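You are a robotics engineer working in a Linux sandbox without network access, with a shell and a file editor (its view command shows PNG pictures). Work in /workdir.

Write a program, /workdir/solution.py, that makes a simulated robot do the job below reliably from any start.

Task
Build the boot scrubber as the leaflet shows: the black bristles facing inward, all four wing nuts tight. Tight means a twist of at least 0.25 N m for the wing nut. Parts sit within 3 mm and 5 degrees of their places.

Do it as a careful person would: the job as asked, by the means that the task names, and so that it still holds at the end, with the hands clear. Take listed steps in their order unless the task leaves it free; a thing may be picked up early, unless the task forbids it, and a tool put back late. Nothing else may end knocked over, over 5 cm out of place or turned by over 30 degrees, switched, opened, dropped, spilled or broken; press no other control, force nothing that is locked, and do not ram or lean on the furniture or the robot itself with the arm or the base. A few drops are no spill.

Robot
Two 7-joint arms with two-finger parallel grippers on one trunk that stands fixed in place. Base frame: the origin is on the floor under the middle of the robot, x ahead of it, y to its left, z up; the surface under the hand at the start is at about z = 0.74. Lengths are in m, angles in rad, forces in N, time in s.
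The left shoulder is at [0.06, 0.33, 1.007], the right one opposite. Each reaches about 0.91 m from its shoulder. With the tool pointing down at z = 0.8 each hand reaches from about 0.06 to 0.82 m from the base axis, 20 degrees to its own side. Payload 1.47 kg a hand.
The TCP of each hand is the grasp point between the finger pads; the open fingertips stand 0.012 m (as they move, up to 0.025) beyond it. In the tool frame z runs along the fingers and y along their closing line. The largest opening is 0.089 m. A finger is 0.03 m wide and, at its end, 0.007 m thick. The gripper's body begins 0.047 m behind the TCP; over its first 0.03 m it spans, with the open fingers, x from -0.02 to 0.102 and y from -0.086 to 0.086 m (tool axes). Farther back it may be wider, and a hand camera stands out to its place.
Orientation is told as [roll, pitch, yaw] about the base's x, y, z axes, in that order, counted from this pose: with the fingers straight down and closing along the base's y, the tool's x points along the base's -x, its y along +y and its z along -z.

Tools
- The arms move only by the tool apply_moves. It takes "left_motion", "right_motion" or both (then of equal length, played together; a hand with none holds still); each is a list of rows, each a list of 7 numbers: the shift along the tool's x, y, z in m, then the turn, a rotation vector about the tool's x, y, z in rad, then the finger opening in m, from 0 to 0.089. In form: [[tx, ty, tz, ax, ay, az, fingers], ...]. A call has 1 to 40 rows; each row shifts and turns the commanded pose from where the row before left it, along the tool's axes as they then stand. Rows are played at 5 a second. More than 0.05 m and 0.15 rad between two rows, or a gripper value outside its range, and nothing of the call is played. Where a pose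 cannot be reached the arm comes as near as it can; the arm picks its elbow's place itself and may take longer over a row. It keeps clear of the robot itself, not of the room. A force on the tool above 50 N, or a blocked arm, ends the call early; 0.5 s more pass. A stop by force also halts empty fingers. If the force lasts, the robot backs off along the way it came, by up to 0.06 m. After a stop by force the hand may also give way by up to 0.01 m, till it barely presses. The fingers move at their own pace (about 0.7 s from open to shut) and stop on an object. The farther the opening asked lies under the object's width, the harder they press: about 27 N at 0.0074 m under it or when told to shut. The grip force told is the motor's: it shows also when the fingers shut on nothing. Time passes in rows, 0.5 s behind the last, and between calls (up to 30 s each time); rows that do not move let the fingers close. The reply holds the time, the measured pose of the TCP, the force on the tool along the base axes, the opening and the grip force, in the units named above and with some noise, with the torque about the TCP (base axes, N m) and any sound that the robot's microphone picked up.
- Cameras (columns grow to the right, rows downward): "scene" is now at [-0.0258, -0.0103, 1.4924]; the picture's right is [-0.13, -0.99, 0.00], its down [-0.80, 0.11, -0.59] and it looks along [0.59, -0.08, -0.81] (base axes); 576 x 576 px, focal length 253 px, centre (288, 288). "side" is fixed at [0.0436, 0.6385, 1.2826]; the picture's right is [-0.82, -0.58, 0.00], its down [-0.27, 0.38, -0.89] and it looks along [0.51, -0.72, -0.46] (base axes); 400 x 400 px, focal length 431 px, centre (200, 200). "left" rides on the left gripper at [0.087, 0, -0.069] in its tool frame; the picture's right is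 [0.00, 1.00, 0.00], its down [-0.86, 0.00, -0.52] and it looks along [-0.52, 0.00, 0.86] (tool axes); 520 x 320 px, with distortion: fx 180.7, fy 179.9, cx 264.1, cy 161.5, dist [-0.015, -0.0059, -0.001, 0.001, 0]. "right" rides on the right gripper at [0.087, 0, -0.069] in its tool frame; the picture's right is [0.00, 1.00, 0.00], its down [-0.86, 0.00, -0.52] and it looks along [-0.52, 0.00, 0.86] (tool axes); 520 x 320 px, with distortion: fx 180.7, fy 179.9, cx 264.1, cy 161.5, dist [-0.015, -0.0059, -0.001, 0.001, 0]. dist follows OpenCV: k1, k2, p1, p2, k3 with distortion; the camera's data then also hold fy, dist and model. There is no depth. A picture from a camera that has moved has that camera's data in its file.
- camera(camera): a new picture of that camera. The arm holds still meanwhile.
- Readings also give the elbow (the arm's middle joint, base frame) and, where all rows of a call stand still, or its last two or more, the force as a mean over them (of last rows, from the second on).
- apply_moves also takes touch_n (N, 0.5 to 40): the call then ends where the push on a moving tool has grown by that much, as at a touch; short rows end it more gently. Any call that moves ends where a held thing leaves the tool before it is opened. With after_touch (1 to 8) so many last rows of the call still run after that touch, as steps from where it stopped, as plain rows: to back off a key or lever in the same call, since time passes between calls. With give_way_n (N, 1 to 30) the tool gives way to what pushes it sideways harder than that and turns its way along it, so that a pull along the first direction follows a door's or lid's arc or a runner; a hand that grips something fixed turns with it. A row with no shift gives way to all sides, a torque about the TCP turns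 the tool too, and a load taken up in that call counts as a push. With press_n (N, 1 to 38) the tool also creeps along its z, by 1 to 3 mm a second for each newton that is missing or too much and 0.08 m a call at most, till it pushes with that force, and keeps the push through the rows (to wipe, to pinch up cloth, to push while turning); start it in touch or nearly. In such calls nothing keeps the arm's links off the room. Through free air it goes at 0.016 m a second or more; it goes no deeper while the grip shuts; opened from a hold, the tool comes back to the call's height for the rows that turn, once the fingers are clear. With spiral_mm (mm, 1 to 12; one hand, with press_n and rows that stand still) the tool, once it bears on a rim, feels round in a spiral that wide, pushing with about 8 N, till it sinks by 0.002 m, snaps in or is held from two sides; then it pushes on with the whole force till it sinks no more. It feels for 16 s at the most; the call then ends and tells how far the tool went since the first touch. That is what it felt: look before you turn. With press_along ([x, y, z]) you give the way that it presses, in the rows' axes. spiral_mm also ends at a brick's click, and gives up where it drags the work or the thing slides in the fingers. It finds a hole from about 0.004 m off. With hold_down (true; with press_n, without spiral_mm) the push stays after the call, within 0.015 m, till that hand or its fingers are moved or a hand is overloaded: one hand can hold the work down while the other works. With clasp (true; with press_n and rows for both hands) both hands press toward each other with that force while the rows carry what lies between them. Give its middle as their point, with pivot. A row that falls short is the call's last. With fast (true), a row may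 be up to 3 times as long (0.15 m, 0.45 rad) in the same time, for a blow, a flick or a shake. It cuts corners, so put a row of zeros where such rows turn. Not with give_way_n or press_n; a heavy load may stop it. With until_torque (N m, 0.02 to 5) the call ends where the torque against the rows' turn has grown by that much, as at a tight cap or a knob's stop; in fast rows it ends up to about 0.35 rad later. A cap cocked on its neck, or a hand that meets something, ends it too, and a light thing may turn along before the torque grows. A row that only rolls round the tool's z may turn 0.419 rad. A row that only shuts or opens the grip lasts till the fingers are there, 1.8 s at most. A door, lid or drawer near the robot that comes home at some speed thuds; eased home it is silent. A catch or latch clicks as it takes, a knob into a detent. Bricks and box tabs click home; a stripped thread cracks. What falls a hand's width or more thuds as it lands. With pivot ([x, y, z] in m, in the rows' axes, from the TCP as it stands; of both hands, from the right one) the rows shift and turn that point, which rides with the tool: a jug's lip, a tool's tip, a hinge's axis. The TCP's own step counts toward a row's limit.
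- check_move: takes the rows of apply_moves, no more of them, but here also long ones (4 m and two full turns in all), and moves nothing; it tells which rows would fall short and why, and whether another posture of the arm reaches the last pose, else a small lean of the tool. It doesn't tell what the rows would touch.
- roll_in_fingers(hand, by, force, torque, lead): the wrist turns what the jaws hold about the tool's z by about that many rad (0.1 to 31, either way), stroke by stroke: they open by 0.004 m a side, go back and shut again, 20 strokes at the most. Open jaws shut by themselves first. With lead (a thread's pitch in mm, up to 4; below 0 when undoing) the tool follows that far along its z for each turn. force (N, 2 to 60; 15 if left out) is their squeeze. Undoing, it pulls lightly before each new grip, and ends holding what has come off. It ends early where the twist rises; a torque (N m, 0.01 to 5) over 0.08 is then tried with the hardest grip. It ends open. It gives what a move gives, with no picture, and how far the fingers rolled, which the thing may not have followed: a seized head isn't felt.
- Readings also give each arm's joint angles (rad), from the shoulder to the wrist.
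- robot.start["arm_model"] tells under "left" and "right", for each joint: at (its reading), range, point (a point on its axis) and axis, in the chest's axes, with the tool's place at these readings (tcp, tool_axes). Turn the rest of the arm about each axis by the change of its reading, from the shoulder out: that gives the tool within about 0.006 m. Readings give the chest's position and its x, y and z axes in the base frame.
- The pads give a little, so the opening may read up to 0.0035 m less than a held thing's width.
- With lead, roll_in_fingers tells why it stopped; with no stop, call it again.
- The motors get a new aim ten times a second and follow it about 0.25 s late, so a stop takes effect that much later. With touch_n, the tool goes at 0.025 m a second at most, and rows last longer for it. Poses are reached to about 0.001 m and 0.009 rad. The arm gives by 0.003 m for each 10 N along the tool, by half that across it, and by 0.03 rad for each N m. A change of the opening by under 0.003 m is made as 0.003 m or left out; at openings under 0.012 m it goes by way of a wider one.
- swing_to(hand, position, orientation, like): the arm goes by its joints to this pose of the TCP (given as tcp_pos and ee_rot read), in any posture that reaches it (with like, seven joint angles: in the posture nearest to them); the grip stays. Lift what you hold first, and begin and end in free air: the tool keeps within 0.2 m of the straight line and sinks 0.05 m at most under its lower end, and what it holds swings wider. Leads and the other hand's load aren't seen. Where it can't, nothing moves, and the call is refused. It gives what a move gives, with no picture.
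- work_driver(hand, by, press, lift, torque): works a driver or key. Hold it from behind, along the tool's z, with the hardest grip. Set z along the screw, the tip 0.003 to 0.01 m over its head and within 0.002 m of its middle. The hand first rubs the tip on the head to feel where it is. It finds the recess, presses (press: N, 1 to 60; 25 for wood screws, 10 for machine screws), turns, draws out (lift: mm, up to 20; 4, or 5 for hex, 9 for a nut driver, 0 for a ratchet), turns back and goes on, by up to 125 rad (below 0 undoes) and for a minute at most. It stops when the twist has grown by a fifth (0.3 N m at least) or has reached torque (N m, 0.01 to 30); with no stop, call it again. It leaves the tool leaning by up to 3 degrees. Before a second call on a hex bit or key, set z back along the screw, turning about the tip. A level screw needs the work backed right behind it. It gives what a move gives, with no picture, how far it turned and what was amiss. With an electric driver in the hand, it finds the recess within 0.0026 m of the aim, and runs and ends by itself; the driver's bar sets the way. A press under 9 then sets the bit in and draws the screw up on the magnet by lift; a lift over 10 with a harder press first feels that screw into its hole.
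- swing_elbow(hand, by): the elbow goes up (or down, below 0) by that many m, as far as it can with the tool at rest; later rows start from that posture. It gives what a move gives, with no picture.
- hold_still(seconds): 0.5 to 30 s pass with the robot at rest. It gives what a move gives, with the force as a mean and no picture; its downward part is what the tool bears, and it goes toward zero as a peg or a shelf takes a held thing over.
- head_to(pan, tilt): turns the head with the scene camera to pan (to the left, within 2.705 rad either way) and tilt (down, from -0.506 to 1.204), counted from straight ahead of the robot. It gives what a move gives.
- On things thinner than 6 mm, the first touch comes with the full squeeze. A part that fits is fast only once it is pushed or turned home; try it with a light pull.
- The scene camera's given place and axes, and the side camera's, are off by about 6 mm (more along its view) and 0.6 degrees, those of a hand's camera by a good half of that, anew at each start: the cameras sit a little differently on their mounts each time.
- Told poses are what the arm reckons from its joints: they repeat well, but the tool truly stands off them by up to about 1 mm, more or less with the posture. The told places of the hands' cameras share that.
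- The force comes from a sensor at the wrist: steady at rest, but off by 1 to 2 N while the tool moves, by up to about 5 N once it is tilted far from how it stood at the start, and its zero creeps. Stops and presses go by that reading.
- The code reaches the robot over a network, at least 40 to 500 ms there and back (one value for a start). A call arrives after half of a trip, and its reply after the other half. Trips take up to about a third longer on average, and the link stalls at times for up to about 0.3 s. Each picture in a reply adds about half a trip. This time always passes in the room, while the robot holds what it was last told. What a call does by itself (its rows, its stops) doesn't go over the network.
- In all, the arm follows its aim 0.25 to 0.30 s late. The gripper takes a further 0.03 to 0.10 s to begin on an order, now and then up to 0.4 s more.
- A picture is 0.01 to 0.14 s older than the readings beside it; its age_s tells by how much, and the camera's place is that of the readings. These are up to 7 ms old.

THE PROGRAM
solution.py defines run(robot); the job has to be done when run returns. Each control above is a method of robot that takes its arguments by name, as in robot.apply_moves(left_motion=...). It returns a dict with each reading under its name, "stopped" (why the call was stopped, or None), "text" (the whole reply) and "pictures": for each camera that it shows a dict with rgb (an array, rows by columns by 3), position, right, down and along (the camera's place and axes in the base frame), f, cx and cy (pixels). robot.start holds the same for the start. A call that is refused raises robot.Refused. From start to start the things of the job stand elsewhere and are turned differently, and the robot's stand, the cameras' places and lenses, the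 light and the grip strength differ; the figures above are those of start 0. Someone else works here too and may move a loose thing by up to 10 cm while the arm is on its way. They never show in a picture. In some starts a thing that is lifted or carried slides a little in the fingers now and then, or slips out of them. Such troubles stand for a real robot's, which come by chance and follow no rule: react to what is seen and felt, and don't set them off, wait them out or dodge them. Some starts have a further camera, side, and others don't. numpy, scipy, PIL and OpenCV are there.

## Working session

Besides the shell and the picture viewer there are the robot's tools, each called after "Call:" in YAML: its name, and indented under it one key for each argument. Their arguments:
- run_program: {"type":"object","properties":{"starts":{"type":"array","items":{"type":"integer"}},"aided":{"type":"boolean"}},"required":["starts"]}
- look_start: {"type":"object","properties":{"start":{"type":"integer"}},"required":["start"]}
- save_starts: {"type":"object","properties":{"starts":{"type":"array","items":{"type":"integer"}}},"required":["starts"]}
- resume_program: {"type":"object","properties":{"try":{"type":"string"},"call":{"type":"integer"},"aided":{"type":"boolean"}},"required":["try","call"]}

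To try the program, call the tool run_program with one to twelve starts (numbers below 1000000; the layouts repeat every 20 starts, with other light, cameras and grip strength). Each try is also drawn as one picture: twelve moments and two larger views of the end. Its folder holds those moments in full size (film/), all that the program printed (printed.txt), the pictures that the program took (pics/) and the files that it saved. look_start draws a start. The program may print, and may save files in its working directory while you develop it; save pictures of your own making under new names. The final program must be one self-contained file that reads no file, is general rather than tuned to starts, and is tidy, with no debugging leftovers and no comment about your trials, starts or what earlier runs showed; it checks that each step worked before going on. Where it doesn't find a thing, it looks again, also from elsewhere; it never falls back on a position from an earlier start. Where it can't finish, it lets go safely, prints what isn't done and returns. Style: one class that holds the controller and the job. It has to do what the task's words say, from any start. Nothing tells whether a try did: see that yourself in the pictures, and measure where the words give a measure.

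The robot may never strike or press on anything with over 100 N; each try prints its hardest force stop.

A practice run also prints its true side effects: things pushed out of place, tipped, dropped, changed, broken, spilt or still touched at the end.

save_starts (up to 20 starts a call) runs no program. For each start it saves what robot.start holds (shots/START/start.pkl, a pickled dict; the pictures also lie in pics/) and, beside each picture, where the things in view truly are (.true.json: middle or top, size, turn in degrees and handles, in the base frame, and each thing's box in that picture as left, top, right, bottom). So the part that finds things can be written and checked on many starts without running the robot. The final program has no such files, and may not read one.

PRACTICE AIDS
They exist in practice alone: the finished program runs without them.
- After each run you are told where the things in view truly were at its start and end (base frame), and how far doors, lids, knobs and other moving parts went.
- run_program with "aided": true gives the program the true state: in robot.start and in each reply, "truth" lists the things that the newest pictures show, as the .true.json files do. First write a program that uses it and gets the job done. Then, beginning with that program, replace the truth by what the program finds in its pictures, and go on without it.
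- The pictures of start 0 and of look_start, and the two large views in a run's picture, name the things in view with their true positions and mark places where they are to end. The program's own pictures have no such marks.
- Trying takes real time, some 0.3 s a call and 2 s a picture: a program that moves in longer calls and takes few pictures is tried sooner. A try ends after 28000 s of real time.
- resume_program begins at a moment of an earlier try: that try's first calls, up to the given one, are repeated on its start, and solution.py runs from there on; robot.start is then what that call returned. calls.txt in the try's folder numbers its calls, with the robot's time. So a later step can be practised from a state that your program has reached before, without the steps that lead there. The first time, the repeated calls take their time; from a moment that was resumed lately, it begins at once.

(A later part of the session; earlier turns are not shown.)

```bash
cd /workdir; ls runs | tail -12; for r in runs/023_*; do echo "== $r"; grep "DROP\|RESULT\|FAILED" $r/log.txt; done
```

```text
022_start94
022_start96
022_start98
022_start99
023_start100
023_start101
023_start103
023_start106
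023_start108
023_start110
023_start112
023_start118
== runs/023_start100
 210 p 64    462   DROP 1 [ 39.  16. 160.]
 228 p 68    488   RESULT 1 recovered
 232 p 68    501   DROP 2 [115.  48. 150.]
 265 p 76    570   RESULT 2 recovered
 269 p 76    580   DROP 3 [-44.  46. 160.]
 316 p 86    669   RESULT 3 recovered
 321 p 86    684   DROP 4 [ -65. -109.  165.]
 348 p 94    735   RESULT 4 recovered
 352 p 94    743   DROP 5 [ 108. -161.  150.]
 364 p 98    760   RESULT 5 recovered
 368 p 98    768   DROP 6 [ 66.  94. 165.]
 391 p106    808   RESULT 6 recovered
 396 p106    824   DROP 7 [  85. -160.  150.]
 449 p116    915   RESULT 7 recovered
 453 p116    927   DROP 8 [ 76. -41. 160.]
 473 p122    968   RESULT 8 OTHER
 475 p122    974   DROP 9 [ -61. -112.  165.]
 524 p133   1065   RESULT 9 recovered
== runs/023_start101
 236 p 68    476   DROP 1 [ 122. -105.  150.]
 435 p105    822   RESULT 1 recovered
 440 p105    838   DROP 2 [ 64. -96. 165.]
 576 p133   1092   RESULT 2 recovered
 580 p133   1099   DROP 3 [113. 106. 150.]
 649 p148   1234   RESULT 3 recovered
 653 p148   1244   DROP 4 [105. 137. 150.]
 685 p156   1311   RESULT 4 recovered
 689 p156   1323   DROP 5 [ 63.  98. 165.]
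 718 p167   1370   RESULT 5 recovered
 722 p167   1380   DROP 6 [-135.  119.  150.]
 795 p181   1505   RESULT 6 recovered
 799 p181   1516   DROP 7 [ 52.  69. 160.]
 844 p193   1610   RESULT 7 recovered
 848 p193   1620   DROP 8 [ 52. -54. 160.]
 872 p202   1666   RESULT 8 OTHER
 876 p202   1674   DROP 9 [113. -42. 150.]
 917 p212   1737   RESULT 9 recovered
== runs/023_start103
 208 p 59    443   DROP 1 [ 23. -29. 160.]
 236 p 70    486   RESULT 1 OTHER
 240 p 70    498   DROP 2 [-22. 145. 150.]
 278 p 78    579   RESULT 2 recovered
 282 p 78    590   DROP 3 [ 70. 113. 165.]
 294 p 82    606   RESULT 3 recovered
 299 p 82    621   DROP 4 [ 112. -149.  150.]
 326 p 91    684   RESULT 4 OTHER
 330 p 91    697   DROP 5 [  62. -108.  165.]
 359 p102    744   RESULT 5 OTHER
== runs/023_start106
 196 p 56    417   DROP 1 [ -62. -101.  165.]
 288 p 80    570   RESULT 1 OTHER
 292 p 80    578   DROP 2 [-39. -61. 160.]
 320 p 91    634   RESULT 2 OTHER
 324 p 91    645   DROP 3 [-54.  91. 165.]
 401 p110    776   RESULT 3 OTHER
== runs/023_start108
 181 p 56    392   DROP 1 [ -4.  68. 160.]
 207 p 65    440   RESULT 1 OTHER
 212 p 65    458   DROP 2 [ 55. -97. 165.]
 237 p 73    509   RESULT 2 recovered
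 242 p 73    524   DROP 3 [  -2. -153.  150.]
 279 p 86    595   RESULT 3 OTHER
 283 p 86    608   DROP 4 [121. 112. 150.]
 349 p112    740   RESULT 4 OTHER
== runs/023_start110
 220 p 61    466   DROP 1 [-130.   23.  150.]
 262 p 69    536   RESULT 1 recovered
 264 p 69    540   DROP 2 [-39. -20. 160.]
 282 p 73    575   RESULT 2 recovered
 287 p 73    596   DROP 3 [-62. 102. 165.]
 315 p 82    646   RESULT 3 OTHER
 319 p 82    655   DROP 4 [ -67. -114.  165.]
 339 p 90    692   RESULT 4 recovered
 343 p 90    704   DROP 5 [-109. -163.  150.]
 361 p 94    727   RESULT 5 recovered
 366 p 94    745   DROP 6 [ 39. 163. 150.]
 379 p 98    759   RESULT 6 recovered
 383 p 98    769   DROP 7 [  73. -101.  165.]
 411 p107    819   RESULT 7 OTHER
 415 p107    830   DROP 8 [111.  21. 150.]
 611 p145   1197   RESULT 8 recovered
 615 p145   1209   DROP 9 [-67. -94. 165.]
 679 p166   1343   RESULT 9 OTHER
== runs/023_start112
 194 p 59    455   DROP 1 [-139. -134.  150.]
 248 p 70    564   RESULT 1 recovered
 252 p 70    574   DROP 2 [ -62. -103.  165.]
 287 p 78    653   RESULT 2 recovered
 292 p 78    668   DROP 3 [  76. -165.  150.]
 327 p 86    747   RESULT 3 recovered
 331 p 86    757   DROP 4 [  67. -107.  165.]
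 355 p 95    804   RESULT 4 OTHER
 359 p 95    815   DROP 5 [ 52.  -7. 160.]
 405 p106    912   RESULT 5 recovered
 409 p106    922   DROP 6 [117.   7. 150.]
 447 p114    991   RESULT 6 recovered
 451 p114   1000   DROP 7 [109. 143. 150.]
 491 p126   1097   RESULT 7 recovered
 493 p126   1105   DROP 8 [ -72. -104.  165.]
 513 p134   1140   RESULT 8 recovered
 517 p134   1152   DROP 9 [105. -69. 150.]
 531 p138   1176   RESULT 9 recovered
== runs/023_start118
 183 p 56    425   DROP 1 [114. -88. 150.]
 196 p 60    447   RESULT 1 recovered
 200 p 60    460   DROP 2 [ 68. -96. 165.]
 273 p 81    599   RESULT 2 OTHER
 277 p 81    609   DROP 3 [ -67. -107.  165.]
 340 p 95    732   RESULT 3 recovered
 344 p 95    740   DROP 4 [ 53.   6. 160.]
 395 p105    840   RESULT 4 recovered
 399 p105    851   DROP 5 [-60. 161. 150.]
 433 p113    926   RESULT 5 recovered
 438 p113    942   DROP 6 [ -61. -110.  165.]
 541 p141   1161   RESULT 6 OTHER
 545 p141   1171   DROP 7 [ 109. -122.  150.]
 860 p196   1760  FAILED a wing nut would not go into its place
 872 p200   1778   RESULT 7 OTHER
```

```bash
cd /workdir/dev; wc -l src/*; cat src/00_head.py src/10_shapes.py
```

```text
  103 src/00_head.py
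  159 src/10_shapes.py
  145 src/20_pictures.py
  219 src/30_search.py
  232 src/40_plan.py
  896 src/50_job.py
 1754 total
"""Builds the boot scrubber: sole brushes, mud bar, side brushes, then four wing nuts."""
import functools
import itertools
from types import SimpleNamespace as Record

import cv2
import numpy as np
from scipy import ndimage
from scipy.optimize import least_squares
from scipy.spatial import KDTree
from scipy.spatial.transform import Rotation

TABLE = 0.74                        # height of the bench top
SIDE = {"left": 1, "right": -1}
OTHER = {"left": "right", "right": "left"}
UP = np.array([0.0, 0.0, 1.0])
HAND_DOWN = np.diag([-1.0, 1.0, -1.0])
CAMERA = np.array([0.087, 0.0, -0.069])         # a hand's camera, in the tool's axes

# How surfaces look. Bare steel is METAL where it mirrors the sky and MIRROR where it mirrors the bench.
BENCH, WOOD, FIBRE, BLACK, METAL, MIRROR, PLATE, ORANGE, PAPER, ROOM, UNSEEN = range(11)
# look, share; then against the bench: log brightness, spread; redness, its slope, spread; yellowness, spread
TINTS = [
    (BENCH, 0.8, 0.0, 0.16, 1.0, -0.35, 0.07, 0.0, 0.011),
    (BENCH, 0.2, -0.6, 0.45, 1.2, -0.35, 0.18, 0.0, 0.022),
    (WOOD, 0.5, 0.48, 0.17, 0.97, -1.2, 0.19, 0.058, 0.021),
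    (WOOD, 0.3, -0.4, 0.4, 1.76, -0.65, 0.2, 0.067, 0.02),
    (WOOD, 0.2, -1.2, 0.35, 2.45, -0.55, 0.3, 0.096, 0.05),
    (FIBRE, 1.0, -0.65, 0.4, 1.85, -0.75, 0.28, 0.125, 0.046),
    (BLACK, 0.8, -2.0, 0.45, 0.1, 0.0, 0.22, 0.0, 0.04),
    (BLACK, 0.2, -1.2, 0.5, 0.8, 0.0, 0.5, 0.0, 0.05),
    (METAL, 0.55, 0.5, 0.3, 0.08, -0.1, 0.17, 0.008, 0.015),
    (METAL, 0.45, -0.5, 0.5, 0.15, 0.0, 0.25, 0.04, 0.04),
    (MIRROR, 0.8, -0.65, 0.4, 1.1, -1.0, 0.4, 0.01, 0.027),
    (MIRROR, 0.2, -1.0, 0.5, 0.2, 0.0, 0.35, 0.06, 0.05),
    (PLATE, 0.85, -0.45, 0.35, -0.14, 0.0, 0.14, 0.092, 0.032),
    (PLATE, 0.15, -2.0, 0.5, 0.1, 0.0, 0.35, 0.09, 0.08),
    (ORANGE, 0.9, -0.05, 0.3, 1.42, -0.75, 0.18, 0.0, 0.018),
    (ORANGE, 0.1, -1.7, 0.35, 2.1, 0.0, 0.5, -0.1, 0.08),
    (PAPER, 0.6, 0.6, 0.25, 0.09, -0.1, 0.1, 0.02, 0.012),
    (PAPER, 0.4, -0.5, 0.6, 0.35, 0.1, 0.4, 0.035, 0.03),
]


# ---------------------------------------------------------------- poses

def spin(rotation_vector):
    if np.ndim(rotation_vector) == 1:
        return cv2.Rodrigues(np.array(rotation_vector, float))[0]
    return Rotation.from_rotvec(rotation_vector).as_matrix()


def pose(point=(0, 0, 0), axes=np.eye(3)):
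    result = np.eye(4)
    result[:3, :3], result[:3, 3] = axes, point
    return result


def flat(x, y, z, yaw=0.0):
    return pose((x, y, z), spin(UP * yaw))


def shifted(place, by):
    return pose(place[:3, 3] + by, place[:3, :3])


def nudged(place, change):
    """The pose shifted by change[:3] and turned by change[3:], both in its own axes."""
    return place @ pose(change[:3], spin(change[3:6]))


def carry(place, points):
    return points @ place[:3, :3].T + place[:3, 3]


def unit(vectors):
    return vectors / (np.linalg.norm(vectors, axis=-1, keepdims=True) + 1e-12)


def inverse(place):
    return pose(-place[:3, 3] @ place[:3, :3], place[:3, :3].T)


def tilt(place):
    return np.arccos(np.clip(place[2, 2], -1, 1))


def wrap(angle):
    return (angle + np.pi) % (2 * np.pi) - np.pi


def swing(start, end):
    """The smallest rotation vector that takes one direction to another."""
    normal = start[[1, 2, 0]] * end[[2, 0, 1]] - start[[2, 0, 1]] * end[[1, 2, 0]]
    return unit(normal) * np.arctan2(np.linalg.norm(normal), start @ end)


def gap(a, b):
    """Distance and angle between two poses."""
    cosine = (np.trace(a[:3, :3].T @ b[:3, :3]) - 1) / 2
    return np.linalg.norm(a[:3, 3] - b[:3, 3]), np.arccos(np.clip(cosine, -1, 1))


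# ---------------------------------------------------------------- shapes (drawn in mm)

def prism(outline, low, high, look, order=(0, 1, 2), crisp=True):
    """A convex solid: the outline swept from low to high, its axes then put in that order."""
    n = len(outline)
    corners = np.array([(*q, z) for z in (low, high) for q in outline])[:, order] / 1000
    faces = [list(range(n)), list(range(n, 2 * n))]
    faces += [[i, (i + 1) % n, (i + 1) % n + n, i + n] for i in range(n)]
    first = corners[[face[:3] for face in faces]]
    normals = unit(np.cross(first[:, 1] - first[:, 0], first[:, 2] - first[:, 1]))
    normals *= np.sign(((first[:, 0] - corners.mean(0)) * normals).sum(1))[:, None]
    edges = [edge for i in range(n) for edge in (
        (i, (i + 1) % n, 0, i + 2), (i + n, (i + 1) % n + n, 1, i + 2), (i, i + n, i + 2, (i - 1) % n + 2))]
    wire = np.vstack([np.linspace(corners[a], corners[b], 2 + int(np.linalg.norm(corners[a] - corners[b]) / 0.02))
                      for a, b, _, _ in edges])
    return Record(corners=corners, faces=faces, edges=edges, wire=np.unique(wire, axis=0), normals=normals,
                  offsets=(normals * first[:, 0]).sum(1), look=look, crisp=crisp)


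def block(x, y, z, look, crisp=True):
    return prism([(x[0], y[0]), (x[1], y[0]), (x[1], y[1]), (x[0], y[1])], *z, look, crisp=crisp)


def rod(x, y, radius, z, look, crisp=True, sides=16):
    angles = np.arange(sides) * 2 * np.pi / sides
    return prism(np.c_[x + radius * np.cos(angles), y + radius * np.sin(angles)], *z, look, crisp=crisp)


def moved(solid, place):
    normals = solid.normals @ place[:3, :3].T
    return Record(**{**vars(solid), "corners": carry(place, solid.corners), "wire": carry(place, solid.wire),
                     "normals": normals, "offsets": solid.offsets + normals @ place[:3, 3]})


def depth_in(solid, points):
    return (solid.offsets - points @ solid.normals.T).min(-1)


def hidden(points, eye, solids):
    """Which of the points the solids hide from the eye."""
    sight = eye - points
    start = points + unit(sight) * 0.0006
    result = np.zeros(len(points), bool)
    for solid in solids:
        rate = sight @ solid.normals.T + 1e-12
        crossing = (solid.offsets - start @ solid.normals.T) / rate
        result |= np.where(rate < 0, crossing, 0).max(1) < np.where(rate > 0, crossing, 1).min(1)
    return result


def skin(solids, spacing):
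    """Evenly spread surface points with their normals, areas and looks."""
    rows = []
    for solid in solids:
        for face, normal in zip(solid.faces, solid.normals):
            ring = solid.corners[face]
            along = unit(ring[1] - ring[0])
            basis = np.array([along, np.cross(normal, along)])
            plane = (ring - ring[0]) @ basis.T
            size = np.ptp(plane, axis=0)
            counts = np.maximum(np.round(size / spacing), 1).astype(int)
            grid = plane.min(0) + (np.indices(counts).reshape(2, -1).T + 0.5) * size / counts
            points = ring[0] + grid @ basis
            keep = depth_in(solid, points) > -1e-6
            for other in solids:
                if other is not solid:
                    keep &= depth_in(other, points + normal * 0.0002) < 0
            rows += [(*q, *normal, np.prod(size / counts), solid.look) for q in points[keep]]
    rows = np.array(rows, np.float32)
    return Record(points=rows[:, :3], normals=rows[:, 3:6], areas=rows[:, 6], looks=rows[:, 7].astype(int))


def seams(solids, spacing):
    """Points along the crisp edges, with the edges' directions and their two faces' normals."""
    rows, creased = [], []
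    for solid in (solid for solid in solids if solid.crisp):
        for a, b, one, two in solid.edges:
            start, step = solid.corners[a], solid.corners[b] - solid.corners[a]
            length = np.linalg.norm(step)
            count = max(round(length / spacing), int(length > 0.001))
            rows += [(start + step * (i + 0.5) / count, unit(step), solid.normals[one], solid.normals[two])
                     for i in range(count)]
            creased += [solid.look != PLATE and solid.normals[one] @ solid.normals[two] < 0.3] * count
    points, tangents, one, two = np.array(rows).reshape(-1, 4, 3).transpose(1, 0, 2)
    return Record(points=points, tangents=tangents, faces=np.array([one, two]), creased=np.array(creased))


def shape(solids, spacing, seam_spacing=0.004, rolls=(0,)):
    """A thing's model. rolls are the angles about its x, in degrees, at which it can lie on the bench."""
    corners = np.vstack([solid.corners for solid in solids])
    return Record(solids=solids, corners=corners, middle=(corners.min(0) + corners.max(0)) / 2,
                  size=np.ptp(corners, axis=0), skin=skin(solids, spacing), seams=seams(solids, seam_spacing),
                  cloud=np.vstack([corners, skin(solids, max(spacing / 3, 0.005)).points]), sights=None,
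                  hull=[block(*zip(corners.min(0) * 1000, corners.max(0) * 1000), BLACK)],
                  attitudes=spin(np.outer(np.radians(rolls), (1, 0, 0))))


def make_shapes():
    """The things on the bench. Each has x along its length and stands on z = 0."""
    both = (-1, 1)
    frame = [block((-124.8, 99.6), (-134.5, 134.5), (3, 11.3), PLATE),
             block((-99, 75), (-110, 110), (0, 3), PLATE, False)]
    for a, b in itertools.product(both, both):
        frame += [rod(74 * a, 31 * b, 3, (11, 32), METAL, sides=8),
                  rod(65 * a, 105 * b, 9.7, (11, 51), PLATE, sides=12),
                  rod(65 * a, 105 * b, 3.5, (51, 108), METAL, sides=8),
                  block(sorted((-110 + 4 * a, -110 + 11 * a)), sorted((59 * b, 79 * b)), (11, 39), PLATE)]
    frame += [block((-114, -106), sorted((72 * b, 79 * b)), (11, 39), PLATE, False) for b in both]
    sole = [block((-90, 90), (-25, 25), (0, 18), WOOD), block((-57, 57), (-22, 22), (18, 42), FIBRE, False)]
    sole += [rod(74 * a, 0, 4.35, (-0.05, 18.05), BLACK) for a in both]
    side = [block((-90, 90), (-14, 14), (0, 40), WOOD), block((-45, 45), (14, 42), (3, 37), BLACK, False)]
    side += [rod(65 * a, 0, 4.35, (-0.05, 40.05), BLACK) for a in both]
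    wing = np.array([(6, 10), (11, 18.5), (14, 20.5), (18, 21), (20.5, 15), (17, 8), (9, 3)])
    nut = [rod(0, 0, 9, (0, 10), METAL), rod(0, 0, 4, (-0.05, 10.05), BLACK, sides=12)]
    nut += [prism(wing * (a, 1), -2, 2, METAL, (0, 2, 1)) for a in both]
    board = [block((-115, 115), (-25, 25), (0, 8), ORANGE)]
    board += [rod(x, 0, 3, (8, 17), ORANGE, False, 6) for x in (-90, -30, 30, 90)]
    rest = [block((-50, 50), sorted((4 * a, 25 * a)), (0, 16), ORANGE) for a in both]
    bar = [block((-70, 70), (-3, 3), (0, 45), METAL)]
    stocked = rest + [block((-70, 70), (-3, 3), (4, 49), METAL)]
    leaflet = [prism([(0, 0), (135, 265), (137, 264), (2, 0)], -210, 210, PAPER, (2, 0, 1))]
    return {"frame": shape(frame, 0.02), "sole brush": shape(sole, 0.011, rolls=(0, 90, 180)),
            "side brush": shape(side, 0.011, rolls=(0, 90, -90)),
            "mud bar": shape(bar, 0.008, rolls=(0, 90)),
            "wing nut": shape(nut, 0.0028, 0.002, rolls=(0, 90, 123)), "peg board": shape(board, 0.013),
            "rest": shape(rest, 0.011), "rest with bar": shape(stocked, 0.009), "leaflet": shape(leaflet, 0.03, 0.01),
            "hand brush": shape([block((-170, 170), (-40, 40), (0, 80), UNSEEN)], 0.03)}


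SHAPES = make_shapes()


def fingertip(width):
    """How far the fingers reach beyond the TCP at that opening."""
    return np.sqrt(0.055 ** 2 - (0.035465 - (0.0889 - width) / 2) ** 2) - 0.030039


def finger_solids(width):
    tip, inner = fingertip(width) * 1000, width * 500
    outlines = [[(0, 0), (7, 0), (7, -17), (0, -17)], [(0, -17), (11, -17), (11, -42), (0, -42)],
                [(0, -42), (14, -40), (42, -74), (42, -95), (3, -95)]]
    return [prism((np.array(outline) + (inner, tip)) * (side, 1), -half, half, BLACK, (2, 0, 1))
            for outline, half in zip(outlines, (14, 15, 16)) for side in (-1, 1)]


@functools.lru_cache(None)
def hand_solids(millimetres):
    """The fingers at that opening, then knuckles, palm, camera, body and wrist, in the tool's axes."""
    tip, inner, outer = fingertip(millimetres / 1000) * 1000, millimetres / 2, 57 + millimetres / 3
    knuckle = np.array([(inner + 14, -38), (outer - 6, -59), (outer, -70), (outer, -95), (inner, -95)]) + (0, tip)
    return [*finger_solids(millimetres / 1000),
            *(prism(knuckle * (side, 1), -14, 14, BLACK, (2, 0, 1)) for side in (-1, 1)),
            block((-22, 22), (-54, 54), (-80, -46), BLACK), block((60, 110), (-27, 27), (-115, -53), BLACK),
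            block((-44, 70), (-56, 56), (-190, -80), BLACK), block((-64, 64), (-64, 64), (-310, -190), BLACK)]


def hand_points(opening):
    return np.vstack([solid.wire for solid in hand_solids(round(1000 * opening))])
```

```bash
cd /workdir/dev; cat src/20_pictures.py src/30_search.py
```

```text
# ---------------------------------------------------------------- pictures

def make_view(name, picture, correction):
    """A picture, freed of lens distortion, with its camera. The told place is kept apart from the corrected one."""
    left, _, right = np.linalg.svd(np.array([picture["right"], picture["down"], picture["along"]], float).T)
    told = pose(picture["position"], left @ right)
    focal = np.array([picture["f"], picture.get("fy", picture["f"])])
    centre = np.array([picture["cx"], picture["cy"]]) - 0.5
    rgb = picture["rgb"].astype(np.float32)
    matrix = np.array([[focal[0], 0, centre[0]], [0, focal[1], centre[1]], [0, 0, 1]])
    maps = cv2.initUndistortRectifyMap(matrix, np.array(picture.get("dist", np.zeros(5)), float), None, matrix,
                                       rgb.shape[1::-1], cv2.CV_32FC1)
    rgb = cv2.remap(rgb, *maps, cv2.INTER_CUBIC, borderMode=cv2.BORDER_REPLICATE).clip(0, 255)
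    return Record(name=name, rgb=rgb, told=told, place=nudged(told, correction), focal=focal, centre=centre,
                  tints=None, screens=[], blind=np.zeros(rgb.shape[:2], np.uint8))


def project(view, points, place=None):
    place = view.place if place is None else place
    local = (points - place[:3, 3]) @ place[:3, :3]
    return local[..., :2] / np.maximum(local[..., 2:], 0.005) * view.focal + view.centre


def ground(view, pixels, height):
    """Where the rays of these pixels come to that height."""
    rays = ((pixels - view.centre) / view.focal) @ view.place[:3, :2].T + view.place[:3, 2]
    return view.place[:3, 3] + rays * ((height - view.place[2, 3]) / np.minimum(rays[..., 2], -0.02))[..., None]


def sample(image, pixels, blend=cv2.INTER_LINEAR):
    """The image at a table of pixels, 0 outside it."""
    return cv2.remap(image, pixels.astype(np.float32), None, blend)


def paint(image, view, solid, place, value):
    """Fills the solid's outline in the image."""
    points = carry(place, solid.wire)
    points = points[(points - view.place[:3, 3]) @ view.place[:3, 2] > 0.02]
    if len(points) > 2:
        pixels = np.round(project(view, points) * 4).astype(np.int32)
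        cv2.fillConvexPoly(image, cv2.convexHull(pixels), int(value), shift=2)


def mask_hand(view, tool, width):
    """Marks the part of a hand camera's picture that the hand itself fills."""
    view.screens = [(hand_solids(round(width * 1000))[:6], tool)]
    for solid in view.screens[0][0]:
        paint(view.blind, view, solid, tool, 1)
    view.blind[-14:] = 1
    view.blind = cv2.dilate(view.blind, np.ones((3, 3), np.uint8))


def expected_looks(view, bench, things):
    """What each pixel should show if the things are where they are believed to be."""
    looks = np.full(view.blind.shape, ROOM, np.uint8)
    paint(looks, view, bench, np.eye(4), BENCH)
    layers = []
    for thing in things:
        for solid in SHAPES[thing.kind].solids:
            corners = carry(thing.place, solid.corners)
            distance = np.linalg.norm(corners.mean(0) - view.place[:3, 3])
            layers.append((corners[:, 2].max() > TABLE + 0.013, -distance, solid, thing.place))
    for *_, solid, place in sorted(layers, key=lambda layer: layer[:2]):
        paint(looks, view, solid, place, solid.look)
    looks[view.blind > 0] = UNSEEN
    return looks


def find_edges(view, model, place, reach, screens=()):
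    """Pairs the model's visible edge points with the picture's edges, up to reach pixels off."""
    eye = carry(inverse(place), view.place[:3, 3])
    facing = (model.seams.faces * unit(eye - model.seams.points)).sum(2)
    keep = (facing[0] * facing[1] < 0) | ((facing.min(0) > 0.15) & model.seams.creased)
    keep[keep] = ~hidden(model.seams.points[keep], eye, model.solids)
    points, tangents = model.seams.points[keep], model.seams.tangents[keep]
    world = carry(place, points)
    pixels = project(view, world)
    along = unit(project(view, carry(place, points + tangents * 0.0005)) - pixels)
    keep = (world - view.place[:3, 3]) @ view.place[:3, 2] > 0.02
    keep &= np.all((pixels > 5) & (pixels < np.array(view.blind.shape[::-1]) - (6, 14)), 1)
    framed = keep.sum()
    for solids, stand in view.screens + [(SHAPES[other.kind].solids, other.place) for other in screens]:
        back = inverse(stand)
        keep &= ~hidden(carry(back, world), carry(back, view.place[:3, 3]), solids)
    if not keep.any():
        return None
    points, pixels, along = points[keep], pixels[keep], along[keep]
    across = along[:, ::-1] * (1, -1)
    steps = np.arange(-reach - 1.5, reach + 1.51, 0.25)
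    line = pixels[:, None] + across[:, None] * steps[:, None]
    profile = np.mean([sample(view.rgb, line + along[:, None] * k, cv2.INTER_CUBIC) for k in (-0.7, 0, 0.7)], 0)
    slope = ndimage.gaussian_filter1d(profile, 2.2, axis=1, order=1) * 4
    strength = np.linalg.norm(slope, axis=2)
    peak = (strength >= np.roll(strength, 1, 1)) & (strength > np.roll(strength, -1, 1)) & (abs(steps) <= reach)
    best = (strength * peak * np.exp(-(steps / reach) ** 2)).argmax(1)
    rows = np.arange(len(best))
    before, top, after = (strength[rows, np.clip(best + k, 0, len(steps) - 1)] for k in (-1, 0, 1))
    offset = steps[best] + 0.125 * (before - after) / np.minimum(before - 2 * top + after, -1e-6)
    weight = np.clip((top / np.sqrt(profile[rows, best].mean(1).clip(0) + 20) - 0.4) / 1.2, 0, 1) * peak[rows, best]
    return Record(view=view, points=points, pixels=pixels + across * offset[:, None] * peak[rows, best, None],
                  across=across, weight=weight, rising=np.sign(slope[rows, best].sum(1)), framed=framed)


def fit_edges(views, model, place, spread, reaches=(4, 2.5, 1.5), screens=(), mount=None, in_sight=0.0):
    """Fits a pose to the edges in the views. spread is how far each of its six parts may be off.

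    With mount = (correction, spread) the camera's place on its mount is fitted too. Gives the pose, the share of
    its visible edge points that the pictures bear out, and the camera's correction. The share is marked down where
    the screens leave less than in_sight of the edges to be seen.
    """
    correction, mount_spread = mount or (np.zeros(6), np.zeros(6))
    spreads = np.r_[spread, mount_spread, 0.2]
    free = spreads > 0
    change = np.zeros(13)

    def spell_out(values):
        change[free] = values * spreads[free]
        return nudged(place, change)

    def misses(values):
        now = spell_out(values)
        return np.concatenate([
            ((project(e.view, carry(now, e.points), nudged(e.view.told, correction + change[6:12]) if mount else None)
              - e.pixels) * e.across).sum(1) + change[12] * e.rising for e in edges])

    def cost(values):
        miss = misses(values)
        return np.r_[weight * np.sign(miss) * np.sqrt(np.log1p((miss / softness) ** 2)), values]

    values, support = np.zeros(free.sum()), 0.0
    for reach in reaches:
        edges = [find_edges(view, model, spell_out(values), reach, screens) for view in views]
        edges = [e for e in edges if e]
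        if not edges:
            break
        weight, softness = np.concatenate([e.weight for e in edges]), reach / 3
        values = least_squares(cost, values, method="lm", diff_step=None, xtol=1e-3, ftol=1e-4, max_nfev=150).x
        borne_out = (abs(misses(values)) < 0.8) & (weight > 0.1)
        support = borne_out.sum() / max(len(borne_out), in_sight * sum(e.framed for e in edges), 15 * len(views))
        if mount:
            for view in views:
                view.place = nudged(view.told, correction + change[6:12])
    return spell_out(values), support, correction + change[6:12]


# ---------------------------------------------------------------- finding things

INSIDE, HALO = 150, 60              # points by which a pose is judged, on the thing and beside it


def colours(view):
    """Log brightness, red over blue and green over blue of every pixel."""
    logs = np.log(cv2.GaussianBlur(view.rgb, (0, 0), 0.7) + 6)
    return logs.mean(2), logs[..., 0] - logs[..., 2], logs[..., 1] - logs[..., 2]


def against_bench(view, expected):
    """Brightness, redness and yellowness of every pixel, measured against the bench round it."""
    light, red, green = colours(view)
    warm = (red > 0.22) & (light > 3.0)
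    if (warm & (expected == BENCH)).sum() > 500:
        warm &= expected == BENCH
    usual, abstain = [], np.indices(warm[4::8, 4::8].shape).sum(0) % 3 * 9 - 9     # evens out in a median
    for values, fallback in ((light, 4.6), (red, 0.56), (green - 0.6 * red, 0.0)):
        middle = np.median(values[warm]) if warm.any() else fallback
        coarse = np.where(warm[4::8, 4::8], values[4::8, 4::8], middle + abstain)
        coarse = ndimage.gaussian_filter(ndimage.median_filter(coarse, 13), 1.5)
        usual.append(cv2.resize(coarse.astype(np.float32), warm.shape[::-1]))
    return light - usual[0], red / np.maximum(usual[1], 0.25), green - 0.6 * red - usual[2]


def tint_odds(view, expected):
    """The log likelihood of each look at every pixel."""
    light, redness, yellow = against_bench(view, expected)
    tints = list(TINTS)
    if (expected == PLATE).sum() > 300:
        light1, red1, yellow1 = (np.median(c[expected == PLATE]) for c in (light, redness, yellow))
        tints.append((PLATE, 1.0, light1, 0.35, red1, 0.0, 0.14, yellow1, 0.025))
    odds = np.full((UNSEEN + 1, *light.shape), 0.5, np.float32)
    for look, share, light1, spread1, red1, slope, spread2, yellow1, spread3 in tints:
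        off = ((light - light1) / spread1) ** 2 + ((redness - red1 - slope * (light - light1)) / spread2) ** 2
        off = 1 / (1 + (off + ((yellow - yellow1) / spread3) ** 2) / 5) ** 2
        odds[look] += share / (spread1 * spread2 * spread3) * off * off
    grain = cv2.GaussianBlur(abs(light - cv2.GaussianBlur(light, (0, 0), 1.5)), (0, 0), 2.5)
    odds[FIBRE] *= np.clip(grain / 0.05, 0.3, 2) ** 2
    odds[ROOM] = odds[[BLACK, METAL, PLATE, PAPER]].max(0)
    return np.log(odds)


def evidence(view, model, bench, things):
    """For each look of the model: how much better it explains a pixel than what is known already."""
    expected = expected_looks(view, bench, things)
    if view.tints is None:
        view.tints = tint_odds(view, expected)
    known = np.take_along_axis(view.tints, expected[None].astype(int), 0)[0]
    known = np.where(expected == METAL, np.maximum(known, view.tints[MIRROR]), known)
    border = cv2.morphologyEx(expected, cv2.MORPH_GRADIENT, np.ones((5, 5), np.uint8)) > 0
    ceiling = np.where(border | (expected == ROOM) | (expected == PAPER), 0.8, 3)
    gains = np.zeros((PAPER + 1, *expected.shape), np.float32)
    for look in {*model.skin.looks, *[MIRROR] * (METAL in model.skin.looks)}:
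        gains[look] = np.clip(view.tints[look] - known, -3, ceiling) * (expected != UNSEEN)
    gains[:, [0, -1]] = gains[:, :, [0, -1]] = 0
    return Record(view=view, gains=gains)


def sights(model, directions=300):
    """For viewing directions all round: an even choice of the skin points seen, and a halo just beside them."""
    if model.sights is None:
        steps = np.arange(directions)
        height, angle = 1 - (2 * steps + 1) / directions, steps * np.pi * (3 - 5 ** 0.5)
        rays = np.c_[np.sqrt(1 - height ** 2)[:, None] * np.c_[np.cos(angle), np.sin(angle)], height]
        hide = model.skin
        beside = hide.points + hide.normals * (0.003 + model.size[0] / 25)
        chosen, areas = [], []
        for ray in rays:
            seen = hide.areas * np.maximum(hide.normals @ ray, 0)
            seen[seen > 0] *= ~hidden(hide.points[seen > 0], ray * 10, model.solids)
            clear = ~hidden(beside - ray, ray * 1000, model.solids) * (1.01 - abs(hide.normals @ ray))
            chosen.append(np.r_[spread_over(seen, INSIDE), spread_over(clear, HALO) + len(beside)])
            areas.append(seen.sum() / INSIDE)
        chosen = np.array(chosen)
        model.sights = Record(rays=rays.astype(np.float32), chosen=chosen % len(beside), areas=np.array(areas),
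                              points=np.vstack([hide.points, beside]).astype(np.float32)[chosen])
    return model.sights


def spread_over(weights, count):
    total = np.cumsum(weights)
    return np.searchsorted(total, (np.arange(count) + 0.5) / count * total[-1])


def match(clues, model, places, distances):
    """How well each pose explains the pictures: the summed gain, and the area it was summed over."""
    table, total, covered = sights(model), 0, 0
    axes, origins = places[:, :3, :3].astype(np.float32), places[:, :3, 3].astype(np.float32)
    for clue, usual in zip(clues, distances):
        camera = clue.view.place.astype(np.float32)
        eye = np.einsum("nij,ni->nj", axes, camera[:3, 3] - origins) - model.middle.astype(np.float32)
        sight = unit(eye)
        direction = (sight @ table.rays.T).argmax(1)
        chosen = table.chosen[direction]
        points = table.points[direction] @ (axes.transpose(0, 2, 1) @ camera[:3, :3])
        points += ((origins - camera[:3, 3]) @ camera[:3, :3])[:, None]
        looks = model.skin.looks[chosen]
        if METAL in model.skin.looks:
            rise = (2 * (sight @ model.skin.normals.T) * (axes[:, 2] @ model.skin.normals.T)
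                    - (sight * axes[:, 2]).sum(1)[:, None])
            mirrors = (np.take_along_axis(rise, chosen, 1) < -0.05) & (np.arange(INSIDE + HALO) < INSIDE)
            looks = np.where((looks == METAL) & mirrors, MIRROR, looks)
        depth = np.maximum(points[..., 2], 0.005)
        pixel = [(points[..., k] / depth * float(clue.view.focal[k]) + float(clue.view.centre[k] + 0.5))
                 .clip(0, clue.gains.shape[2 - k] - 1).astype(np.int32) for k in (0, 1)]
        gains = clue.gains[looks, pixel[1], pixel[0]]
        area = table.areas[direction] * (usual / np.linalg.norm(eye, axis=1)) ** 2
        total += (gains[:, :INSIDE].sum(1) - gains[:, INSIDE:].clip(0).sum(1) * INSIDE / HALO) * area
        covered += (gains[:, :INSIDE] != 0).sum(1) * area
    return total, covered


def likeness(clues, model, place):
    """How much better than what is known already the model at that pose explains the colours in its outline."""
    gain, area = match(clues, model, place[None], np.ones(len(clues)))
    return gain[0] / (area[0] + 1e-9)


def guess_places(clues, model, attitudes, floors, near, radius, rng):
    """Poses in those attitudes, on those floors, each with a point of its skin on a pixel that favours it."""
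    count = len(attitudes)
    axes = Rotation.from_rotvec(np.outer(rng.uniform(0, 2 * np.pi, count), UP)).as_matrix() @ attitudes
    heights = floors - (axes[:, 2] @ model.corners.T).min(1)
    spots = []
    for clue in clues:
        best = cv2.blur(clue.gains.max(0), (2, 2))
        pixels = np.argwhere(best > 1.2)[:, ::-1]
        inside = np.linalg.norm(ground(clue.view, pixels, near[2])[:, :2] - near[:2], axis=1) < radius
        if inside.sum() > 3:
            spots.append((clue.view, pixels[inside]))
    if not spots:
        return np.zeros((0, 4, 4))
    candidates = rng.integers(len(model.skin.points), size=(count, 4))
    facing = np.einsum("nj,nkj->nk", axes[:, 2], model.skin.normals[candidates]).argmax(1)
    anchors = np.einsum("nij,nj->ni", axes, model.skin.points[candidates[np.arange(count), facing]])
    places = np.tile(np.eye(4), (count, 1, 1))
    places[:, :3, :3] = axes
    for k, (view, pixels) in enumerate(spots):
        part = slice(k, None, len(spots))
        chosen = pixels[rng.integers(len(pixels), size=len(heights[part]))]
        places[part, :3, 3] = ground(view, chosen, heights[part] + anchors[part, 2]) - anchors[part]
    return places


def climb(clues, model, places, freedom, rng, lines=40):
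    """Improves the best of the poses by ever smaller random steps; freedom holds the six step sizes."""
    middle = np.median(places[:, :3, 3], axis=0)
    distances = [np.linalg.norm(clue.view.place[:3, 3] - middle) for clue in clues]
    marks = np.concatenate([match(clues, model, places[k:k + 2000], distances)[0] for k in range(0, len(places), 2000)])
    brood = 8 * np.count_nonzero(freedom)
    for scale in 0.72 ** np.arange(10):
        places = places[np.argsort(-marks)[:max(3, round(lines * scale))]]
        steps = rng.normal(size=(len(places), brood, 6)) * freedom * scale
        steps *= rng.random(steps.shape) < 0.6
        steps[:, 0] = 0
        steps, young = steps.reshape(-1, 6), np.repeat(places, brood, 0)
        centres = young[:, :3, :3] @ model.middle + young[:, :3, 3] + steps[:, :3]
        young[:, :3, :3] = spin(np.outer(steps[:, 5], UP)) @ young[:, :3, :3] @ spin(steps[:, 3:] * (1, 1, 0))
        young[:, :3, 3] = centres - young[:, :3, :3] @ model.middle
        sunk = TABLE - 0.002 - (young[:, 2, :3] @ model.corners.T).min(1) - young[:, 2, 3]
        young[:, 2, 3] += np.maximum(sunk, 0)
        marks, areas = match(clues, model, young, distances)
        best = marks.reshape(-1, brood).argmax(1) + brood * np.arange(len(places))
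        places, marks, areas = young[best], marks[best], areas[best]
    best = marks.argmax()
    return Record(place=places[best], mark=marks[best] / len(clues) * 1e6, quality=marks[best] / (areas[best] + 1e-9))


def locate(views, model, near, radius, bench, others, rng, floors, loose=False):
    """The best pose for the model round a point: upright on one of the floors or, if loose, in any way."""
    count = 8000 if loose else 3000
    clues = [evidence(view, model, bench, others) for view in views]
    attitudes, floors = np.tile(np.eye(3), (count, 1, 1)), rng.choice(floors, count)
    step, turn = model.size[0] / 12, 0.2 if model.size[0] > 0.1 else 0.5
    freedom = np.array([step, step, step / 2, 0.35, 0.6 * turn, turn]) * (1, 1, loose, loose, loose, 1)
    if loose:
        astray = rng.normal(size=(count, 3)) * (rng.random((count, 1)) < 0.4) * (0.6, 0.3, 0)
        attitudes = spin(astray) @ rng.choice(model.attitudes, count)
    places = guess_places(clues, model, attitudes, floors, near, radius, rng)
    middles = places[:, :3, :3] @ model.middle + places[:, :3, 3]
    places = places[(inside_bench(bench, middles) > 0) & ((spare_reach(middles) > 0) | (model is SHAPES["leaflet"]))]
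    return climb(clues, model, places, freedom, rng) if len(places) else None


def find_hand_brush(view):
    """The pose of the red hand brush, which has no part in the job, if the picture shows it."""
    light, red, green = colours(view)
    groups, _ = ndimage.label((red - green > 0.9) & (light > 2.8))
    sizes = np.bincount(groups.ravel(), minlength=2)[1:]
    if sizes.max() < 100:
        return None
    points = ground(view, np.argwhere(groups == 1 + sizes.argmax())[:, ::-1], TABLE + 0.06)[:, :2]
    along = np.linalg.svd(points - points.mean(0), full_matrices=False)[2][0]
    return flat(*(points.min(0) + points.max(0)) / 2, TABLE, np.arctan2(along[1], along[0]))


def inside_bench(bench, points):
    """How far within the bench's outline the points lie."""
    return (bench.offsets[2:] - points @ bench.normals[2:].T).min(-1)


def find_bench(view):
    """The bench top as a solid: the rectangle round the wood-coloured part of its plane."""
    x, y = np.meshgrid(np.arange(0, 1.4, 0.005), np.arange(-1.2, 1.2, 0.005), indexing="ij")
    light, red, _ = colours(view)
    warm = sample(((red > 0.22) & (light > 3.4)).astype(np.float32), project(view, np.dstack([x, y, x * 0 + TABLE])))
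    warm = cv2.morphologyEx((warm > 0.5).astype(np.uint8), cv2.MORPH_CLOSE, np.ones((5, 5), np.uint8))
    groups, count = ndimage.label(cv2.morphologyEx(warm, cv2.MORPH_OPEN, np.ones((21, 21), np.uint8)))
    sizes = np.bincount(groups.ravel(), minlength=2)
    top = np.isin(groups, 1 + np.flatnonzero(sizes[1:] > 0.3 * sizes[1:].max()))
    if not count:
        return None
    outline = cv2.boxPoints(cv2.minAreaRect(np.c_[x[top], y[top]].astype(np.float32) * 1000))
    outline = outline - unit(outline - outline.mean(0)) * 20.0
    return prism(outline.astype(float), TABLE * 1000 - 1, TABLE * 1000, BENCH)
```

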